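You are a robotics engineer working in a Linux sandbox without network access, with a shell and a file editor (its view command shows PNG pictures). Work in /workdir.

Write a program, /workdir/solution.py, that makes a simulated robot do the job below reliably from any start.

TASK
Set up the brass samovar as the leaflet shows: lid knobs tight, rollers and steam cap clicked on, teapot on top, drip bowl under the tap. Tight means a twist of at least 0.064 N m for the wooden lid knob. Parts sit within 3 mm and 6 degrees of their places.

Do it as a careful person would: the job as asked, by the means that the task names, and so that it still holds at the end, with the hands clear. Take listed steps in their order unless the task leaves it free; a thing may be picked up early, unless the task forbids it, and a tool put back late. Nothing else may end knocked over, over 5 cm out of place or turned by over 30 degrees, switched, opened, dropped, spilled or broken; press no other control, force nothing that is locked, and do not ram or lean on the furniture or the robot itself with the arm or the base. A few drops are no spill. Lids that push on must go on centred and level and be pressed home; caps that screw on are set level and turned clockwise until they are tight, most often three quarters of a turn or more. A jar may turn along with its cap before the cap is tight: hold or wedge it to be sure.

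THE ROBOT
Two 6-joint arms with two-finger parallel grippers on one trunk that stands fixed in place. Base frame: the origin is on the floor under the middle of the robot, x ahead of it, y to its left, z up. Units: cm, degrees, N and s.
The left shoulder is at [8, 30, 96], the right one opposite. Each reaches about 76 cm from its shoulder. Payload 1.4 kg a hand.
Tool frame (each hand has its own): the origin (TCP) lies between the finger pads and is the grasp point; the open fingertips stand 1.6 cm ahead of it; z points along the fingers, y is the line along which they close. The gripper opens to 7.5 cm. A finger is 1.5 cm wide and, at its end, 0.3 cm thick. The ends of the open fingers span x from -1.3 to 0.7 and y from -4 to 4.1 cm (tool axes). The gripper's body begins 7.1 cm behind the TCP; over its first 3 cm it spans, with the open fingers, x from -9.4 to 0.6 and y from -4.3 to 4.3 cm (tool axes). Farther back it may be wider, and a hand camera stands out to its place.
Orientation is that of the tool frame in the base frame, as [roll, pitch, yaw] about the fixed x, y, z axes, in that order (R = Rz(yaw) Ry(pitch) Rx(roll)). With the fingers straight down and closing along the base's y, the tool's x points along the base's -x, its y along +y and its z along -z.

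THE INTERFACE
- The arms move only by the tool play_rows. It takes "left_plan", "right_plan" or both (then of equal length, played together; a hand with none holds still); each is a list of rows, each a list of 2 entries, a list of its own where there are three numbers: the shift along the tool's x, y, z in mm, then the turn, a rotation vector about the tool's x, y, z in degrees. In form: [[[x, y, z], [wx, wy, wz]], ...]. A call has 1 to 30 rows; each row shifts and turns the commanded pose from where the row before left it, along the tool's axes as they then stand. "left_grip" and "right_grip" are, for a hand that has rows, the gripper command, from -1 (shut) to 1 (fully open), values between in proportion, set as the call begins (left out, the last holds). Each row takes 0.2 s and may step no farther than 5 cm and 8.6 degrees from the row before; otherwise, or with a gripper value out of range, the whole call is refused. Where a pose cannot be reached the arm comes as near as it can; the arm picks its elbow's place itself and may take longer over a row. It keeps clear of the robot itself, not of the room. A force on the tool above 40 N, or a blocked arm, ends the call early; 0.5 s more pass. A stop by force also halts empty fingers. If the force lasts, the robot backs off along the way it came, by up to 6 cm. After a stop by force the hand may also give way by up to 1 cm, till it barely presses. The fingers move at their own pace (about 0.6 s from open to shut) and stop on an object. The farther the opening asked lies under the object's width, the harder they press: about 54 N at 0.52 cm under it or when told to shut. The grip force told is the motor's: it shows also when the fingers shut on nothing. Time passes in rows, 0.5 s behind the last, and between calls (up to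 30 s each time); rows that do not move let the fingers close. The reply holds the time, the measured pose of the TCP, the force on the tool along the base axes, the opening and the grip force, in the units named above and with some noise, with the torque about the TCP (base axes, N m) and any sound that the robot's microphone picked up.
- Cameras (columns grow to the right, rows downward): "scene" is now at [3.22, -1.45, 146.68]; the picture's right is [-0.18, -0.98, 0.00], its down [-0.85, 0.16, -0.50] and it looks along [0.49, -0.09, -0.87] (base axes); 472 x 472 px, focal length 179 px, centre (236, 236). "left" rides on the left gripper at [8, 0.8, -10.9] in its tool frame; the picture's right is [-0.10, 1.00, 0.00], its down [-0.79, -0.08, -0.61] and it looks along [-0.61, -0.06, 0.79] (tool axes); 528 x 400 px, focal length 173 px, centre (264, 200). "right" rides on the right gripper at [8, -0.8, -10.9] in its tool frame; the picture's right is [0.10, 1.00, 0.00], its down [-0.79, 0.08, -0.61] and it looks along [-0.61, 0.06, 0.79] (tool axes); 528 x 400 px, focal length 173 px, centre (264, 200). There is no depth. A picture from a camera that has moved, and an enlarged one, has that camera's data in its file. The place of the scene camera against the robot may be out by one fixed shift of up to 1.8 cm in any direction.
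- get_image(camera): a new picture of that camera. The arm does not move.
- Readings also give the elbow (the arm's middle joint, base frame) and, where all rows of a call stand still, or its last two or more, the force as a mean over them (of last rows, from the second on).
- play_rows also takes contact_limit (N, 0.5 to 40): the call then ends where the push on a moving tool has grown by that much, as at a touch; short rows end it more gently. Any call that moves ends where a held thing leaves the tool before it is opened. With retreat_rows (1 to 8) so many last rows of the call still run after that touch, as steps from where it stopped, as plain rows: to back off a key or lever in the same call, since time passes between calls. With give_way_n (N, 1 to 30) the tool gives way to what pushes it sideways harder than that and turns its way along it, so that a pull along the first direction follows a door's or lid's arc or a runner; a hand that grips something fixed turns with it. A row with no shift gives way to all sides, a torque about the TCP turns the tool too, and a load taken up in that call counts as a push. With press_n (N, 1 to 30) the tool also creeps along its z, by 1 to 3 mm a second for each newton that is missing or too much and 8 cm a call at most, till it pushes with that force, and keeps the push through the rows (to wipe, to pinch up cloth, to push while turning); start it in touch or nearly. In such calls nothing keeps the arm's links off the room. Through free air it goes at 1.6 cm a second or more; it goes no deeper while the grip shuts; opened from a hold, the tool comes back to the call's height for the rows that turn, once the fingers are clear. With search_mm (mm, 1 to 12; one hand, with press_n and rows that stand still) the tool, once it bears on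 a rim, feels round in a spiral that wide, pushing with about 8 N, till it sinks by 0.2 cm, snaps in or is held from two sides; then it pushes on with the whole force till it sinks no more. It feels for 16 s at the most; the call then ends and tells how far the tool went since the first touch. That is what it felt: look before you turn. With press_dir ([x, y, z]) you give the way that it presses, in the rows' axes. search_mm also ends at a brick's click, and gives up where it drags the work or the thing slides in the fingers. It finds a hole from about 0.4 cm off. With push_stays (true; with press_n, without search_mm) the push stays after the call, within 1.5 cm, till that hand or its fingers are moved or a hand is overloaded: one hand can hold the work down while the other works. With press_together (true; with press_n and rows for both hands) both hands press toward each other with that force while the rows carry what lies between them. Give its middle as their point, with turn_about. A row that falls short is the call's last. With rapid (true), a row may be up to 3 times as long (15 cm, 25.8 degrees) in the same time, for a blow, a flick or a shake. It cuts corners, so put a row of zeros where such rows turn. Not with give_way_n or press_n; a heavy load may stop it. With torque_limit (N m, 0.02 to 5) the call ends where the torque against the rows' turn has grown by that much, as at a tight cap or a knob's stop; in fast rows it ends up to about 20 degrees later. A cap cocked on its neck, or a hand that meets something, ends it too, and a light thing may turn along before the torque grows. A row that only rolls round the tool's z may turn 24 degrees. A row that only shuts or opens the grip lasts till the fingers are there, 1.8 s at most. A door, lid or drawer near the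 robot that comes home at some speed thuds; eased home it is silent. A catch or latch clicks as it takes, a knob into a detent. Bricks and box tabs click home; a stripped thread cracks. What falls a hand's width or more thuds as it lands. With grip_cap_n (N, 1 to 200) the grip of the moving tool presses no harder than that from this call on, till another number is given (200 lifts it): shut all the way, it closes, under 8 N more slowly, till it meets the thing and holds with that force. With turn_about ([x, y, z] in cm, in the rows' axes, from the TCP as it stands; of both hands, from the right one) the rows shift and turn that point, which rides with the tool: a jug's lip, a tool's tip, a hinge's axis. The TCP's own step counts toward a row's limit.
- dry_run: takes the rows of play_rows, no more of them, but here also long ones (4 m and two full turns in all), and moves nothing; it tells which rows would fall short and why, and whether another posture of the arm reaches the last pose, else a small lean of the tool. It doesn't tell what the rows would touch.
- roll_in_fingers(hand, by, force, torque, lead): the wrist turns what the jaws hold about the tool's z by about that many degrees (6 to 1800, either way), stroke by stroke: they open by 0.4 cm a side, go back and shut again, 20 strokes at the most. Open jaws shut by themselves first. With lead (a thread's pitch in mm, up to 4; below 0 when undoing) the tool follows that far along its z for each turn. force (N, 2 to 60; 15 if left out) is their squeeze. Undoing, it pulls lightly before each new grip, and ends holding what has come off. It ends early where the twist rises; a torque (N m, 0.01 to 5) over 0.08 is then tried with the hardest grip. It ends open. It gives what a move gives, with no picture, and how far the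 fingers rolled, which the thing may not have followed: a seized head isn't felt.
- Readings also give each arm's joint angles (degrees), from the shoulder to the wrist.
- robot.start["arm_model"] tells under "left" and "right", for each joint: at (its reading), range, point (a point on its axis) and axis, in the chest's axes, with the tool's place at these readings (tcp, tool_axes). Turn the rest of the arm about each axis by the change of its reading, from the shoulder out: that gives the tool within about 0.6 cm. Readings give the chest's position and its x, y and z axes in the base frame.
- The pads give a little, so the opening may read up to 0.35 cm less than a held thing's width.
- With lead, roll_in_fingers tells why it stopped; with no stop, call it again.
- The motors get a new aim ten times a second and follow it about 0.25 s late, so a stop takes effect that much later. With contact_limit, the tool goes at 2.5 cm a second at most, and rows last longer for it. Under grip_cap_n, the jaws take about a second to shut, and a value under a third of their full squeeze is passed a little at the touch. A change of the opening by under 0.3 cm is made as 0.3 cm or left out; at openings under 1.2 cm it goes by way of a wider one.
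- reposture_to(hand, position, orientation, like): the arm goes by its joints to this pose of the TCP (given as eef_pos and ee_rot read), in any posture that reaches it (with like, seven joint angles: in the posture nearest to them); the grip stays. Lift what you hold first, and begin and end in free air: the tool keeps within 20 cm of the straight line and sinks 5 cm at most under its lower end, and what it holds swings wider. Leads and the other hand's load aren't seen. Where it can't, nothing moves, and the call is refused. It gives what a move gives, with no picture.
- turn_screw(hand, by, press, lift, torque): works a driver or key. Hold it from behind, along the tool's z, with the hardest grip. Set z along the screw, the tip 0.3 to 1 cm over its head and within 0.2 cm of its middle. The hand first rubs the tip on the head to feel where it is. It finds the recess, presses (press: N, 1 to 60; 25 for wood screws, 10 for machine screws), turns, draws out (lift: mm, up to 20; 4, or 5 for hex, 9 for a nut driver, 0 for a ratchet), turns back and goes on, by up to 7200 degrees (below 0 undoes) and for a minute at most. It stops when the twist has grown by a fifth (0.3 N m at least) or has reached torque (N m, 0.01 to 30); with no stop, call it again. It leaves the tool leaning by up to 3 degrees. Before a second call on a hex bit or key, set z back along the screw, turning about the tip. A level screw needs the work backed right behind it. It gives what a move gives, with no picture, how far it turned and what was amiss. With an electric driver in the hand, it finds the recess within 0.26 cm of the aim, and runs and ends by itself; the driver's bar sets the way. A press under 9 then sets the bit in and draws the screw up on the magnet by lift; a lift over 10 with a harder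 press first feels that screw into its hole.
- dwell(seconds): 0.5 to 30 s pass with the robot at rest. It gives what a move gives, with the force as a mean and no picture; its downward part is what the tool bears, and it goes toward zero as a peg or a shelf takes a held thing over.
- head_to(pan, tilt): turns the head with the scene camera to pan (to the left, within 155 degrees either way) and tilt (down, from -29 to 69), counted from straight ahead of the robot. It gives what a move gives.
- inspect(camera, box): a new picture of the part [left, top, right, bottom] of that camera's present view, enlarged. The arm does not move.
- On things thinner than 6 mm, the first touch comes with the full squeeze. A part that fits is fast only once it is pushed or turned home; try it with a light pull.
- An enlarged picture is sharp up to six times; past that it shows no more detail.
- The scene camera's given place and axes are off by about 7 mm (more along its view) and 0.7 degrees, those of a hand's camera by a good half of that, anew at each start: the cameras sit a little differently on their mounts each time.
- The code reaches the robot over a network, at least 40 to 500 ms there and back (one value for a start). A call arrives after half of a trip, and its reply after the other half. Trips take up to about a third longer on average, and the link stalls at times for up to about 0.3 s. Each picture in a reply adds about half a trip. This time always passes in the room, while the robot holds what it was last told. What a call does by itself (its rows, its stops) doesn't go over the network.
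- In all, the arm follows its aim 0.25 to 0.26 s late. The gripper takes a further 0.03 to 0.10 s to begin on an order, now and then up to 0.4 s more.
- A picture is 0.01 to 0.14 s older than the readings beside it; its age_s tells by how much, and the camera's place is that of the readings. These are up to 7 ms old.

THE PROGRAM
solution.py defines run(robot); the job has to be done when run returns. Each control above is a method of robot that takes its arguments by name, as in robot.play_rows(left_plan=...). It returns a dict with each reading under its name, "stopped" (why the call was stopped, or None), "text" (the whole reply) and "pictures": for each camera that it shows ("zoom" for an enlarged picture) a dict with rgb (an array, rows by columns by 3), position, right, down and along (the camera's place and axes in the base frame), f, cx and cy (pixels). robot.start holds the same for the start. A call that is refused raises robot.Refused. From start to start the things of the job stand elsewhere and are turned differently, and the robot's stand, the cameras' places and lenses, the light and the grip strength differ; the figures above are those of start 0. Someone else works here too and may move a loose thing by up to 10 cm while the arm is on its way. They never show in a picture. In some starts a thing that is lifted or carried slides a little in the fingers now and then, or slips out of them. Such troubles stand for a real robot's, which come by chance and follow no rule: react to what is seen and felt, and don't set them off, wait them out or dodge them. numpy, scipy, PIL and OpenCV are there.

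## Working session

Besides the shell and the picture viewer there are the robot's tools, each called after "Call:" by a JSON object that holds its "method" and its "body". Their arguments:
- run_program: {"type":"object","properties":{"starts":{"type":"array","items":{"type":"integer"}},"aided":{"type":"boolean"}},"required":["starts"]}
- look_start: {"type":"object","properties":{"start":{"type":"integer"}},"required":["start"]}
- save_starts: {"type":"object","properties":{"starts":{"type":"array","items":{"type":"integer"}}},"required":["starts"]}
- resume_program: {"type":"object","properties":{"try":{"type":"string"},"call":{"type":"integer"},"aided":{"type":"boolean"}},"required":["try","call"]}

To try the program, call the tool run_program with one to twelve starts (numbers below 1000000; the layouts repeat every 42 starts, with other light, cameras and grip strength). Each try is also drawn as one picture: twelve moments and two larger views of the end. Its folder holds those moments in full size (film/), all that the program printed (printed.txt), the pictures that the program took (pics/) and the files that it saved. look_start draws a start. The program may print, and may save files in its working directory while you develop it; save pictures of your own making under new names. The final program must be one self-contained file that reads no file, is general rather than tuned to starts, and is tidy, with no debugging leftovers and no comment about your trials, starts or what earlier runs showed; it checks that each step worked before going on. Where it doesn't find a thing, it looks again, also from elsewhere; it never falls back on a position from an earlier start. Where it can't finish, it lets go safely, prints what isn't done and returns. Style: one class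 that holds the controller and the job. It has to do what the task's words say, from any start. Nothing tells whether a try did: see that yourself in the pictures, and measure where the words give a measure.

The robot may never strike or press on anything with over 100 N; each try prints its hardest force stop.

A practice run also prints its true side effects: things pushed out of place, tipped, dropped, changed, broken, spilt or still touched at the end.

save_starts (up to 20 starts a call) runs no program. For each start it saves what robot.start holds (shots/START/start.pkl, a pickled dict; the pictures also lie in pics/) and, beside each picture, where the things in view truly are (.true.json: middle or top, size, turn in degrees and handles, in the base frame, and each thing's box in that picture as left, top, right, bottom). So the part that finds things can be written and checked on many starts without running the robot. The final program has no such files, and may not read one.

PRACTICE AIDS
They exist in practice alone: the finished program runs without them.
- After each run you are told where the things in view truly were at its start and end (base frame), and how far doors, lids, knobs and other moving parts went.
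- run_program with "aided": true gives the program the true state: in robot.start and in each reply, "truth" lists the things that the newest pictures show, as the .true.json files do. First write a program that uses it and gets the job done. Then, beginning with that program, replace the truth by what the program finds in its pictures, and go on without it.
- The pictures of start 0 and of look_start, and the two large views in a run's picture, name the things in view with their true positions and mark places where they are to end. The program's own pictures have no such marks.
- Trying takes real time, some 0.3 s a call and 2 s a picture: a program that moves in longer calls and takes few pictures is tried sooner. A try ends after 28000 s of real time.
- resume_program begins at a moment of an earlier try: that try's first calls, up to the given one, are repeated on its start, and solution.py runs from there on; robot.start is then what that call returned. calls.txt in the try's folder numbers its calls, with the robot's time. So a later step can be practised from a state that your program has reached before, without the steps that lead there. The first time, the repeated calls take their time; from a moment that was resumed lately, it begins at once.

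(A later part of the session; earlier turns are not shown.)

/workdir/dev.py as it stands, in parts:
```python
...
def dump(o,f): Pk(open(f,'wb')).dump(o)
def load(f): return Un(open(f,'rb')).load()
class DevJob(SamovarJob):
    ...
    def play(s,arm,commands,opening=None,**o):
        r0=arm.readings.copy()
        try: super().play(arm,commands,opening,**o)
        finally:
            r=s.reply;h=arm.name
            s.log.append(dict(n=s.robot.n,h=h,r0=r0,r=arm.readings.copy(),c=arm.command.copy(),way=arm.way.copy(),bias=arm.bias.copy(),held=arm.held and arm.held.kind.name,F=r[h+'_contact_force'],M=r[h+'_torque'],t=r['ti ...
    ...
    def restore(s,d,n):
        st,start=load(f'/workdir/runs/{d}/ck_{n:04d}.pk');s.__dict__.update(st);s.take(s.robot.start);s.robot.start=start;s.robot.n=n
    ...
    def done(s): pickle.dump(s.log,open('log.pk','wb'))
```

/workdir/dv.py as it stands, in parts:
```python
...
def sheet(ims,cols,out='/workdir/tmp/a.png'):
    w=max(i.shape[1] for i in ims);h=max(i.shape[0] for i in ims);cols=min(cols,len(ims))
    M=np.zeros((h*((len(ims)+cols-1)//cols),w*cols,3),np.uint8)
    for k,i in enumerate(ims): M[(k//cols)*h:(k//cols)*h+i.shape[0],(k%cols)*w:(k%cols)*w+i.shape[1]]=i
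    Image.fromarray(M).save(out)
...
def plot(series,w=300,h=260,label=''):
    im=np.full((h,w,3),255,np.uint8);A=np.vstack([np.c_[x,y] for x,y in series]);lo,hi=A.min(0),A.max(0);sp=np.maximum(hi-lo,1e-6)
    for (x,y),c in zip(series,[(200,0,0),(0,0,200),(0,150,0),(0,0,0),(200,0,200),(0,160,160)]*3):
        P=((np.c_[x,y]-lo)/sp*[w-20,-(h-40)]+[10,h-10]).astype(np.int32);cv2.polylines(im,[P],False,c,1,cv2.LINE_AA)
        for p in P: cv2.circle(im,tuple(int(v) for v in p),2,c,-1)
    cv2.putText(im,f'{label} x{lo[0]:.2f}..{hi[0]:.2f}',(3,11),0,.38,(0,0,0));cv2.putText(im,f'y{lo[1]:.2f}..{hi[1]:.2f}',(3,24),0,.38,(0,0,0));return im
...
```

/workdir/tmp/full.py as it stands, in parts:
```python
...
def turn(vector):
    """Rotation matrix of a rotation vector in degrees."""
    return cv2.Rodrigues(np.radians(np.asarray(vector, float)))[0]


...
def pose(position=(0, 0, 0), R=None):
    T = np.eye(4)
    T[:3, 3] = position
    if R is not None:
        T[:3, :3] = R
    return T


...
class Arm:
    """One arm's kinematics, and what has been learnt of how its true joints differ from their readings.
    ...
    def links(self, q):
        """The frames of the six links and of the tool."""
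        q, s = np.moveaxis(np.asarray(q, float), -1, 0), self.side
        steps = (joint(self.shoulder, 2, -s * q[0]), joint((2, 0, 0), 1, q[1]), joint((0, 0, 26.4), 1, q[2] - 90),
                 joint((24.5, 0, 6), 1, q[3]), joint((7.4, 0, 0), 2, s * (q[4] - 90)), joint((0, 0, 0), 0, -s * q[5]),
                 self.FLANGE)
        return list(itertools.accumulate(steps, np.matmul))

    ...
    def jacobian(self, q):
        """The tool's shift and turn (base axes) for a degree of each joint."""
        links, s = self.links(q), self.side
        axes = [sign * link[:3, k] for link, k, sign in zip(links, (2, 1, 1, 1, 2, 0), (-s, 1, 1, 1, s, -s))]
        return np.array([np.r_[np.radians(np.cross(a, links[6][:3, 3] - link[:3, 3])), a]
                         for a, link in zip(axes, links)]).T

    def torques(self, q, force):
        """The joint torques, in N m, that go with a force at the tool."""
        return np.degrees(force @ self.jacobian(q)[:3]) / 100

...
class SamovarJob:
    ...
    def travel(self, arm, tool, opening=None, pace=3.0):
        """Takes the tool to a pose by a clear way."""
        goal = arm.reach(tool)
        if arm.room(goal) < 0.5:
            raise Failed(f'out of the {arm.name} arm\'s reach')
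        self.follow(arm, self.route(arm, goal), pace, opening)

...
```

```bash
cd /workdir; sed -n 1,200p runs/007_start0/solution.py | tail -22; wc runs/007_start0/printed.txt; tail -70 runs/007_start0/printed.txt | cut -c1-150 | head -70
```

```text
    pickle.dump(LOG,open('fric.pk','wb'))
    # gripper views
    d.goj('right',pose((25,-45,104),hand_rot(-30,20)))
    A=pose((34,4,95),hand_rot(0,0))
    d.goj('left',A)
    for g in (1,0,-.6,-1):
        d.play('left',[d.cmd['left']]*4,grip=g);f=d.pic('left','own')
        w=d.r['left_grip_width'];print(g,w,d.r['left_finger_force'])
        M=d.tool('left')
        d.zoom(f,(M@[0,w/2,-.5,1])[:3],7,'own')
    V=view_pose('right',np.array([30,-24,99.]),(34,4,99),30);print(margin('right',V),V[:3,3])
    d.goj('right',V,grip=1)
    for sp,g in((0,-1),(45,1),(70,1),(70,-1),(-45,-1),(-90,1),(-90,-1)):
        T=pose(A[:3,3],hand_rot(sp,0))
        if d.goj('left',T,grip=g) is None: continue
        f=d.pic('right','oth');M=d.tool('left')
        d.zoom(f,(M@[-2,0,-6,1])[:3],24,'oth');d.zoom(f,(M@[-1,0,-1.5,1])[:3],10,'oth')
    d.goj('right',pose((25,-45,104),hand_rot(-30,20)))
    d.goj('left',pose((35,22,100),hand_rot(0,30)))
    V=view_pose('left',np.array([48,16,92.]),(70,13,81),22);print(margin('left',V),V[:3,3])
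    d.goj('left',V,grip=1);f=d.pic('left','leaf')
    d.zoom(f,(70,12,80),16,'leaf');d.zoom(f,(70,22,80),16,'leaf')
  64  485 3000 runs/007_start0/printed.txt
time_s: 1.1
left_eef_pos: [45.06, 20.16, 100.52]
left_ee_rot: [179.5, 35.6, 150.3]
left_contact_force: [1.6, 0.4, 2.0]
left_torque: [-0.03, 0.04, 0.03]
left_grip_width: 7.5
left_finger_force: 0.1
left_joint angles: [11.6, 6.6, 0.0, 96.0, 43.0, 80.1, -14.8]
left_elbow: [10.92, 29.0, 122.18]
right_eef_pos: [22.09, -49.69, 102.66]
right_ee_rot: [-179.3, -0.1, 179.6]
right_contact_force: [0.2, 0.9, 0.2]
right_torque: [0.01, 0.02, 0.01]
right_grip_width: 7.5
right_finger_force: 0.0
right_joint angles: [-43.6, 3.1, 0.0, 90.8, 85.7, 90.6, -43.1]
right_elbow: [8.51, -32.39, 122.4]
chest position: [-0.0, 0.0, 96.0]
chest axes: [[1.0, 0.0, 0.0], [0.0, 1.0, 0.0], [0.0, 0.0, 1.0]]
head pan, tilt: [-10.5, 60.1]
rep [ 0.13  0.5   0.41 -0.13 -0.46 -0.33]
left 1 2 [ 0.21  0.58 -0.51  0.67  0.44  0.57] [ 0.21  0.58 -0.51  0.57  0.54  0.57]
left 1 -2 [-0.29 -0.32  0.39 -0.33 -0.36 -0.43] [-0.29 -0.42  0.39 -0.33 -0.36 -0.43]
left 3 4 [ 0.31  0.58 -0.71  0.47  0.64  0.57] [ 0.31  0.48 -0.51  0.47  0.54  0.57]
left 3 -4 [-0.09 -1.02  0.59 -0.63 -0.56 -0.53] [-0.09 -1.02  0.59 -0.63 -0.56 -0.53]
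left 8 4 [ 0.21  0.78 -0.91  0.67  0.74  0.67] [ 0.21  0.78 -0.91  0.67  0.74  0.67]
left 8 -4 [-0.09 -0.82  0.49 -0.73 -0.56 -0.53] [-0.09 -0.82  0.49 -0.73 -0.56 -0.53]
left 2 8 [ 0.21  0.88 -0.91  0.67  0.34  0.37] [ 0.11  0.88 -0.91  0.67  0.44  0.37]
left 2 -8 [-0.09 -0.72  0.19 -0.53 -0.46 -0.33] [-0.09 -0.72  0.19 -0.53 -0.56 -0.33]
time_s: 64.5
left_eef_pos: [44.35, 20.11, 98.77]
left_ee_rot: [-179.6, 31.8, 151.6]
left_contact_force: [1.5, -0.2, 0.2]
left_torque: [0.02, 0.02, 0.06]
left_grip_width: 7.5
left_finger_force: 0.1
left_joint angles: [12.3, 8.3, 0.0, 96.7, 44.4, 81.1, -13.8]
left_elbow: [11.7, 28.8, 122.09]
right_eef_pos: [54.59, -24.94, 100.13]
right_ee_rot: [-179.3, 44.5, -159.3]
right_contact_force: [-5.1, 0.1, -1.7]
right_torque: [-0.02, 0.05, 0.05]
right_grip_width: 7.5
right_finger_force: 0.2
right_joint angles: [3.1, 18.3, 0.0, 86.8, 31.5, 78.5, -12.7]
right_elbow: [16.31, -29.43, 121.1]
chest position: [-0.0, 0.01, 96.0]
chest axes: [[1.0, 0.0001, 0.0], [-0.0001, 1.0, 0.0], [0.0, 0.0, 1.0]]
head pan, tilt: [-10.5, 60.1]
rep [-0.24  0.71 -0.37 -0.64 -0.53  0.4 ]
right 1 2 [ 0.34  0.69 -0.69  0.86  0.57  0.2 ] [ 0.34  0.69 -0.69  0.86  0.67  0.2 ]
right 1 -2 [-0.36 -0.21  0.11  0.06 -0.13 -0.3 ] [-0.36 -0.31  0.11  0.06 -0.23 -0.3 ]
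right 3 4 [ 0.44  0.49 -0.79  0.66  0.77  0.6 ] [ 0.44  0.49 -0.79  0.66  0.67  0.6 ]
right 3 -4 [-0.16 -1.31  0.81 -0.84 -0.33 -0.5 ] [-0.16 -1.31  0.81 -0.74 -0.43 -0.5 ]
right 8 4 [ 0.34  0.59 -0.89  0.66  0.67  0.4 ] [ 0.34  0.59 -0.89  0.66  0.67  0.4 ]
right 8 -4 [-0.06 -1.31  1.01 -0.84 -0.23 -0.4 ] [-0.06 -1.31  1.01 -0.84 -0.23 -0.4 ]
right 2 8 [0.34 0.49 0.01 0.26 0.47 0.6 ] [0.24 0.49 0.01 0.16 0.57 0.6 ]
right 2 -8 [-0.36 -1.01  0.31 -0.54 -0.63 -0.3 ] [-0.36 -1.01  0.31 -0.54 -0.73 -0.4 ]
1 7.5 0.1
0 3.8 0.0
-0.6 1.49 0.0
-1 0.0 41.3
13.48051784244899 [ 30.88 -12.12 105.51]
65.7945138119115 [61.25 13.38 90.66]
```

```bash
cd /workdir; cat > solution.py <<'E'
import sys;sys.path.insert(0,'/workdir')
from dev import *
def run(robot):
    J=DevJob(robot)
    try:
        J.restore('009_start0',29);arm=J.arms[1]
        J.travel(arm,pose((52,-22,96),turn(Z*20)@turn(Y*(180-38))),2.0)
        c0=arm.command.copy();D=[]
        for js,st in(([0,3],[.06,.15]),([1,4,5],[.15,.12,.12]),([2],[.15])):
            for k in [1]*14+[-1]*20+[1]*6:
                c=arm.command.copy();c[js]+=k*np.array(st);J.play(arm,[c]);D.append((arm.command.copy(),arm.readings.copy()))
        pickle.dump(D,open('D.pk','wb'))
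        rg=np.random.default_rng(0);E=[]
        for i in range(40):
            c=c0+rg.normal(size=6)*[.5,0,0,1,1,1]*(1.0);c[1:3]=arm.command[1:3];n=[1,4][i%2];r0=arm.readings.copy();cc=arm.command.copy()
            J.play(arm,np.linspace(arm.command,c,n+1)[1:]);E.append((n,cc,r0,c,arm.readings.copy()))
        pickle.dump(E,open('E.pk','wb'))
    except Exception: traceback.print_exc(file=sys.stdout)
    J.done()
E
```

```text
(no output)
```

Call:
{"method": "resume_program", "body": {"try": "009_start0", "call": 29}}

```text
start 0: the program ran to its end; ended at 229 s after 161 calls; force stops 0; side effects: none; picture: runs/010_start0/film.png
truly, at the start (base frame, cm): brass charcoal samovar middle [53.0, -8.0, 84.3], turned -90.0 degrees; brass ring lid middle [50.0, 13.3, 76.2], turned 20.0 degrees; brass tap key middle [62.8, 25.3, 77.0], turned -145.0 degrees; flue cap middle [53.9, -28.4, 76.2], turned 178.0 degrees; brass crown middle [42.7, -30.0, 78.0], turned 178.0 degrees; little blue teapot middle [46.1, -52.2, 77.5], turned -25.0 degrees; little teapot lid middle [37.2, -19.4, 75.9], turned -63.0 degrees; brass drip bowl middle [53.6, -36.2, 76.5], turned 178.0 degrees; wooden lid knob middle [54.7, 30.2, 76.2], turned 116.0 degrees; wooden handle roller middle [43.7, 24.7, 75.8], turned 90.0 degrees; wooden lid knob middle [35.8, 32.0, 75.2], turned -167.0 degrees; wooden handle roller middle [53.5, 24.7, 75.8], turned 90.0 degrees; small steam cap middle [50.0, -23.1, 75.7], turned 178.0 degrees; striped cutting board middle [48.5, 19.5, 75.3], turned 0.0 degrees; dark green enamel board middle [47.9, -34.8, 74.5], turned 178.0 degrees
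truly, at the end (base frame, cm): brass charcoal samovar middle [53.0, -8.0, 84.3], turned -90.0 degrees; brass ring lid middle [50.0, 13.3, 76.2], turned 20.0 degrees; brass tap key middle [62.8, 25.3, 77.0], turned -145.0 degrees; flue cap middle [53.9, -28.4, 76.2], turned 178.0 degrees; brass crown middle [42.7, -30.0, 78.0], turned 178.0 degrees; little blue teapot middle [46.1, -52.2, 77.5], turned -25.0 degrees; little teapot lid middle [37.2, -19.4, 75.9], turned -63.0 degrees; brass drip bowl middle [53.6, -36.2, 76.5], turned 178.0 degrees; wooden lid knob middle [54.7, 30.2, 76.2], turned 116.0 degrees; wooden handle roller middle [43.7, 24.7, 75.8], turned 90.0 degrees; wooden lid knob middle [35.8, 32.0, 75.2], turned -167.0 degrees; wooden handle roller middle [53.5, 24.7, 75.8], turned 90.0 degrees; small steam cap middle [50.0, -23.1, 75.7], turned 178.0 degrees; dark green enamel board middle [47.9, -34.8, 74.5], turned 178.0 degrees
```

```bash
cd /workdir; cat runs/010_start0/printed.txt | head; rm -f tmp/a.png; python3 - <<'E'
from dv import *
D=np.array(pickle.load(open('runs/010_start0/D.pk','rb')));ims=[]
for seg,js in((0,[0,3]),(1,[1,4,5]),(2,[2])):
    d=D[40*seg:40*seg+40]
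    for j in js: ims.append(plot([(d[:,0,j]-d[0,0,j],d[:,1,j]-d[0,0,j])],label=f'J{j+1}'))
    print('others moved',np.ptp(d[:,1],axis=0))
E=pickle.load(open('runs/010_start0/E.pk','rb'))
for j in(0,3,4,5):
    ims.append(plot([(np.array([e[3][j]-e[2][j] for e in sorted(E,key=lambda e:e[3][j]-e[2][j]) if e[0]==n]),np.array([e[4][j]-e[2][j] for e in sorted(E,key=lambda e:e[3][j]-e[2][j]) if e[0]==n])) for n in(1,4)],label=f'J{j+1} move vs c-r0'))
sheet(ims,5)
E
```

```text
others moved [0.75 0.39 0.35 2.03 0.21 0.1 ]
others moved [0.25 1.55 0.28 0.31 1.34 1.65]
others moved [0.22 0.16 2.39 0.6  0.26 0.12]
```

View /workdir/tmp/a.png

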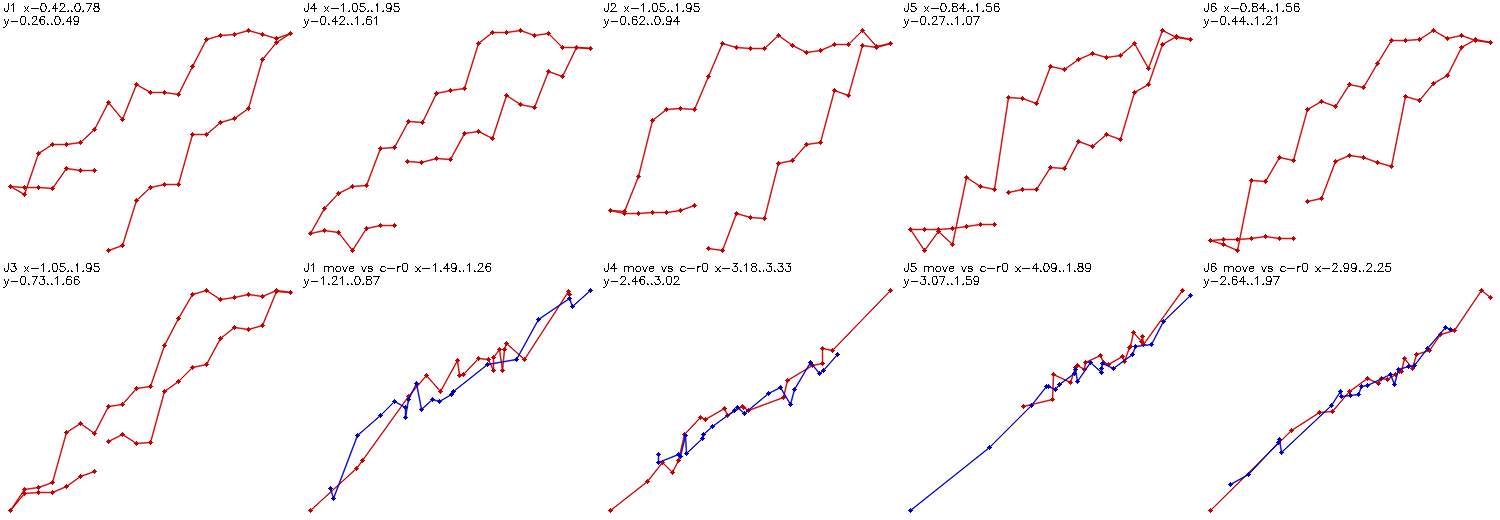

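```bash
cd /workdir; python3 - <<'E'
from dv import *
D=np.array(pickle.load(open('runs/010_start0/D.pk','rb')));a=Arm('right')
L=pickle.load(open('runs/010_start0/log.pk','rb'));L=L[-160:-40]
for i in list(range(0,26))+list(range(40,56))+list(range(80,96)):
    c,r=D[i];l=L[i];J=a.jacobian(r);tau=a.torques(r,np.array(l['F']))+np.array(l['M'])@J[3:]
    print(i,c-D[0,0],r-D[0,0],(a.links(r)[6]-a.links(D[0,0])[6])[:3,3],round(l['t']-L[i-1]['t'],1))
E
```

```text
0 [0. 0. 0. 0. 0. 0.] [-0.26 -0.76  0.12  0.39  0.23  0.08] [-0.15 -0.31  0.45] -112.0
1 [0.06 0.   0.   0.15 0.   0.  ] [-0.25 -0.76  0.12  0.39  0.24  0.09] [-0.15 -0.3   0.45] 0.9
2 [0.12 0.   0.   0.3  0.   0.  ] [-0.09 -0.81  0.15  0.42  0.21  0.06] [-0.2  -0.17  0.47] 0.9
3 [0.18 0.   0.   0.45 0.   0.  ] [-0.05 -0.83  0.16  0.41  0.24  0.09] [-0.21 -0.14  0.47] 1.0
4 [0.24 0.   0.   0.6  0.   0.  ] [-0.04 -0.63  0.15  0.65  0.2   0.05] [-0.29 -0.14  0.28] 0.9
5 [0.3  0.   0.   0.75 0.   0.  ] [-0.04 -0.63  0.13  0.67  0.2   0.05] [-0.29 -0.14  0.29] 0.9
6 [0.36 0.   0.   0.9  0.   0.  ] [ 0.13 -0.66  0.21  0.61  0.25  0.1 ] [-0.33 -0.01  0.27] 0.9
7 [0.42 0.   0.   1.05 0.   0.  ] [ 0.13 -0.7   0.17  1.    0.19  0.07] [-0.46 -0.02  0.25] 1.0
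8 [0.48 0.   0.   1.2  0.   0.  ] [ 0.17 -0.69  0.25  0.92  0.16  0.02] [-0.47  0.02  0.21] 0.9
9 [0.54 0.   0.   1.35 0.   0.  ] [ 0.19 -0.71  0.29  0.89  0.17  0.03] [-0.48  0.03  0.2 ] 1.0
10 [0.6 0.  0.  1.5 0.  0. ] [ 0.22 -0.62  0.18  1.22  0.2   0.1 ] [-0.56  0.04  0.14] 0.9
11 [0.66 0.   0.   1.65 0.   0.  ] [ 0.39 -0.62  0.22  1.18  0.18  0.07] [-0.59  0.18  0.12] 0.9
12 [0.72 0.   0.   1.8  0.   0.  ] [ 0.45 -0.6   0.13  1.45  0.24  0.1 ] [-0.66  0.2   0.11] 0.9
13 [0.78 0.   0.   1.95 0.   0.  ] [ 0.48 -0.62  0.15  1.44  0.26  0.12] [-0.67  0.22  0.11] 0.9
14 [0.72 0.   0.   1.8  0.   0.  ] [ 0.46 -0.61  0.14  1.45  0.19  0.03] [-0.67  0.22  0.11] 1.0
15 [0.66 0.   0.   1.65 0.   0.  ] [ 0.48 -0.61  0.14  1.45  0.2   0.04] [-0.67  0.23  0.11] 1.1
16 [0.6 0.  0.  1.5 0.  0. ] [ 0.49 -0.59  0.09  1.58  0.22  0.04] [-0.7   0.23  0.1 ] 0.9
17 [0.54 0.   0.   1.35 0.   0.  ] [ 0.48 -0.59  0.12  1.56  0.21  0.03] [-0.7   0.22  0.09] 0.9
18 [0.48 0.   0.   1.2  0.   0.  ] [ 0.47 -0.54  0.01  1.61  0.27  0.11] [-0.67  0.21  0.11] 0.9
19 [0.42 0.   0.   1.05 0.   0.  ] [ 0.46 -0.54  0.03  1.59  0.26  0.09] [-0.67  0.2   0.1 ] 1.0
20 [0.36 0.   0.   0.9  0.   0.  ] [ 0.37 -0.61  0.09  1.59  0.27  0.1 ] [-0.68  0.12  0.11] 1.0
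21 [0.3  0.   0.   0.75 0.   0.  ] [ 0.27 -0.53  0.02  1.48  0.2   0.04] [-0.6   0.07  0.11] 1.0
22 [0.24 0.   0.   0.6  0.   0.  ] [ 0.28 -0.58  0.08  1.07  0.24  0.09] [-0.47  0.09  0.2 ] 1.0
23 [0.18 0.   0.   0.45 0.   0.  ] [ 0.28 -0.58  0.1   1.05  0.24  0.09] [-0.47  0.09  0.19] 0.9
24 [0.12 0.   0.   0.3  0.   0.  ] [ 0.3  -0.57  0.11  1.03  0.25  0.11] [-0.47  0.11  0.18] 0.9
25 [0.06 0.   0.   0.15 0.   0.  ] [ 0.19 -0.49 -0.01  0.76  0.23  0.05] [-0.3   0.04  0.24] 0.9
40 [-0.06  0.15  0.   -0.15  0.12  0.12] [ 0.03 -0.46  0.03 -0.22  0.2   0.04] [ 0.07 -0.02  0.39] 0.9
41 [-0.06  0.3   0.   -0.15  0.24  0.24] [-0.04 -0.47  0.02 -0.21  0.22  0.07] [ 0.08 -0.08  0.4 ] 0.9
42 [-0.06  0.45  0.   -0.15  0.36  0.36] [-0.04 -0.21 -0.06 -0.07  0.22  0.34] [ 0.06 -0.06  0.22] 1.0
43 [-0.06  0.6   0.   -0.15  0.48  0.48] [ 0.02 -0.24  0.03 -0.15  0.35  0.39] [ 0.05 -0.05  0.2 ] 0.9
44 [-0.06  0.75  0.   -0.15  0.6   0.6 ] [ 0.   -0.24  0.05 -0.17  0.34  0.38] [ 0.05 -0.06  0.19] 0.9
45 [-0.06  0.9   0.   -0.15  0.72  0.72] [ 0.01  0.15 -0.07 -0.06  0.51  0.34] [ 0.07 -0.1  -0.07] 0.9
46 [-0.06  1.05  0.   -0.15  0.84  0.84] [-0.03  0.16 -0.05 -0.09  0.48  0.3 ] [ 0.08 -0.13 -0.09] 0.9
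47 [-0.06  1.2   0.   -0.15  0.96  0.96] [-0.02  0.28 -0.03 -0.04  0.55  0.84] [ 0.04 -0.11 -0.21] 1.0
48 [-0.06  1.35  0.   -0.15  1.08  1.08] [-0.07  0.29 -0.02 -0.05  0.52  0.8 ] [ 0.05 -0.14 -0.22] 0.9
49 [-0.06  1.5   0.   -0.15  1.2   1.2 ] [ 0.04  0.66 -0.09  0.02  0.8   0.93] [ 0.05 -0.12 -0.49] 0.9
50 [-0.06  1.65  0.   -0.15  1.32  1.32] [ 0.02  0.62 -0.04 -0.    0.85  0.99] [ 0.04 -0.15 -0.49] 1.0
51 [-0.06  1.8   0.   -0.15  1.44  1.44] [ 0.04  0.98 -0.07  0.04  1.1   1.2 ] [ 0.04 -0.19 -0.77] 0.9
52 [-0.06  1.95  0.   -0.15  1.56  1.56] [ 0.02  0.96 -0.02  0.01  1.15  1.26] [ 0.04 -0.22 -0.78] 0.9
53 [-0.06  2.1   0.   -0.15  1.68  1.68] [-0.01  0.99  0.05 -0.09  1.13  1.24] [ 0.05 -0.24 -0.83] 0.9
54 [-0.06  1.95  0.   -0.15  1.56  1.56] [ 0.    0.97  0.06 -0.08  1.14  1.25] [ 0.04 -0.23 -0.82] 0.9
55 [-0.06  1.8   0.   -0.15  1.44  1.44] [ 0.06  1.09 -0.13  0.08  1.19  1.29] [ 0.05 -0.19 -0.83] 1.0
80 [-0.06  0.    0.15 -0.15  0.    0.  ] [ 0.06 -0.21  0.16 -0.08  0.13 -0.07] [-0.04  0.    0.08] 1.0
81 [-0.06  0.    0.3  -0.15  0.    0.  ] [ 0.01 -0.24  0.24 -0.11  0.   -0.11] [-0.06 -0.01  0.06] 0.9
82 [-0.06  0.    0.45 -0.15  0.    0.  ] [-0.07 -0.17  0.15  0.04 -0.13 -0.19] [-0.07 -0.05  0.04] 0.9
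83 [-0.06  0.    0.6  -0.15  0.    0.  ] [-0.07 -0.16  0.15  0.01 -0.07 -0.11] [-0.06 -0.06  0.03] 1.0
84 [-0.06  0.    0.75 -0.15  0.    0.  ] [-0.09 -0.19  0.71 -0.11 -0.12 -0.18] [-0.25 -0.1  -0.28] 0.9
85 [-0.06  0.    0.9  -0.15  0.    0.  ] [ 0.03 -0.21  0.82  0.   -0.01 -0.11] [-0.35 -0.04 -0.35] 0.9
86 [-0.06  0.    1.05 -0.15  0.    0.  ] [-0.02 -0.14  0.97 -0.   -0.11 -0.18] [-0.41 -0.07 -0.5 ] 1.0
87 [-0.06  0.    1.2  -0.15  0.    0.  ] [-0.01 -0.16  1.   -0.01 -0.1  -0.16] [-0.42 -0.06 -0.5 ] 0.9
88 [-0.06  0.    1.35 -0.15  0.    0.  ] [-0.05 -0.2   1.28 -0.06 -0.04 -0.14] [-0.51 -0.13 -0.64] 0.9
89 [-0.06  0.    1.5  -0.15  0.    0.  ] [-0.   -0.2   1.4  -0.09  0.01 -0.12] [-0.56 -0.11 -0.71] 1.0
90 [-0.06  0.    1.65 -0.15  0.    0.  ] [ 0.01 -0.12  1.38  0.05  0.04 -0.13] [-0.6  -0.12 -0.79] 0.9
91 [-0.06  0.    1.8  -0.15  0.    0.  ] [ 0.01 -0.13  1.43  0.02  0.05 -0.13] [-0.61 -0.12 -0.8 ] 0.9
92 [-0.06  0.    1.95 -0.15  0.    0.  ] [-0.01 -0.18  1.79 -0.08 -0.04 -0.17] [-0.73 -0.14 -0.97] 1.0
93 [-0.06  0.    2.1  -0.15  0.    0.  ] [-0.04 -0.18  1.79 -0.09  0.01 -0.12] [-0.72 -0.17 -0.97] 0.9
94 [-0.06  0.    1.95 -0.15  0.    0.  ] [-0.01 -0.18  1.81 -0.1  -0.04 -0.17] [-0.73 -0.14 -0.98] 0.9
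95 [-0.06  0.    1.8  -0.15  0.    0.  ] [-0.05 -0.16  1.74 -0.14 -0.07 -0.19] [-0.68 -0.15 -0.94] 1.0
```

```bash
cd /workdir; python3 - <<'E'
from dv import *
E=pickle.load(open('runs/010_start0/E.pk','rb'))
for j in(0,3,4,5):
    d=np.array([e[3][j]-e[2][j] for e in E]);m=np.array([e[4][j]-e[2][j] for e in E]);o=np.argsort(abs(d))
    print(j,' '.join(f'{abs(a):.2f}:{b*np.sign(a):.2f}' for a,b in zip(d[o],m[o]))[:330]);k=abs(m)>.25
    p=np.linalg.lstsq(np.c_[np.sign(d[k]),np.ones(k.sum())],(d-m)[k],rcond=None)[0];print('   fk,bias',p,np.std((d-m)[k]-p[0]*np.sign(d[k])))
E
```

```text
0 0.02:-0.06 0.02:0.07 0.04:-0.20 0.08:0.09 0.10:0.12 0.16:0.23 0.21:0.09 0.21:0.18 0.26:0.17 0.27:0.21 0.28:0.16 0.31:0.11 0.31:0.23 0.34:-0.06 0.37:0.31 0.40:0.26 0.40:0.11 0.42:0.30 0.44:0.36 0.44:0.01 0.53:0.13 0.53:0.17 0.54:0.21 0.55:0.34 0.55:0.24 0.62:0.21 0.66:0.19 0.76:0.59 0.80:0.32 0.98:0.74 1.03:0.51 1.03:0.82 1.06:0.
   fk,bias [ 0.25 -0.03] 0.1182141867696598
3 0.03:0.01 0.04:0.06 0.08:-0.10 0.10:-0.12 0.21:-0.11 0.28:-0.03 0.44:0.10 0.51:0.44 0.51:-0.08 0.79:0.59 0.80:0.37 0.86:0.36 0.95:0.78 0.96:0.21 1.00:0.57 1.01:0.17 1.02:0.67 1.08:0.16 1.11:0.54 1.40:1.05 1.42:0.59 1.44:0.58 1.49:1.22 1.52:1.13 1.54:1.12 1.58:1.22 1.58:1.08 1.70:0.94 1.72:1.51 1.77:1.19 1.77:1.55 1.79:1.02 1.95:
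   fk,bias [ 0.49 -0.07] 0.21941804638894657
4 0.00:0.08 0.01:0.16 0.01:0.04 0.02:-0.20 0.05:0.06 0.16:0.02 0.22:-0.05 0.26:-0.07 0.33:-0.06 0.36:0.09 0.45:0.19 0.50:0.08 0.50:0.01 0.52:0.36 0.55:0.09 0.56:0.05 0.58:0.17 0.59:0.36 0.61:0.39 0.65:0.38 0.66:0.22 0.67:0.70 0.73:0.39 0.86:0.49 0.87:0.60 0.89:0.40 0.90:0.44 0.99:0.51 1.03:0.21 1.05:0.73 1.06:0.44 1.14:0.45 1.18:0
   fk,bias [ 0.44 -0.12] 0.20485885083858865
5 0.03:0.02 0.04:-0.12 0.15:0.04 0.17:0.02 0.22:0.22 0.23:0.12 0.33:0.09 0.36:0.23 0.37:0.16 0.38:0.21 0.46:-0.01 0.49:0.20 0.52:0.25 0.54:0.30 0.55:0.15 0.57:0.27 0.60:0.26 0.66:0.54 0.69:0.58 0.71:0.44 0.73:0.37 0.81:0.33 0.85:0.38 0.88:0.62 0.94:0.60 1.09:0.75 1.12:0.72 1.33:1.05 1.42:1.19 1.47:0.97 1.51:1.15 1.59:1.12 1.66:1.4
   fk,bias [ 0.35 -0.02] 0.11785755696540078
```

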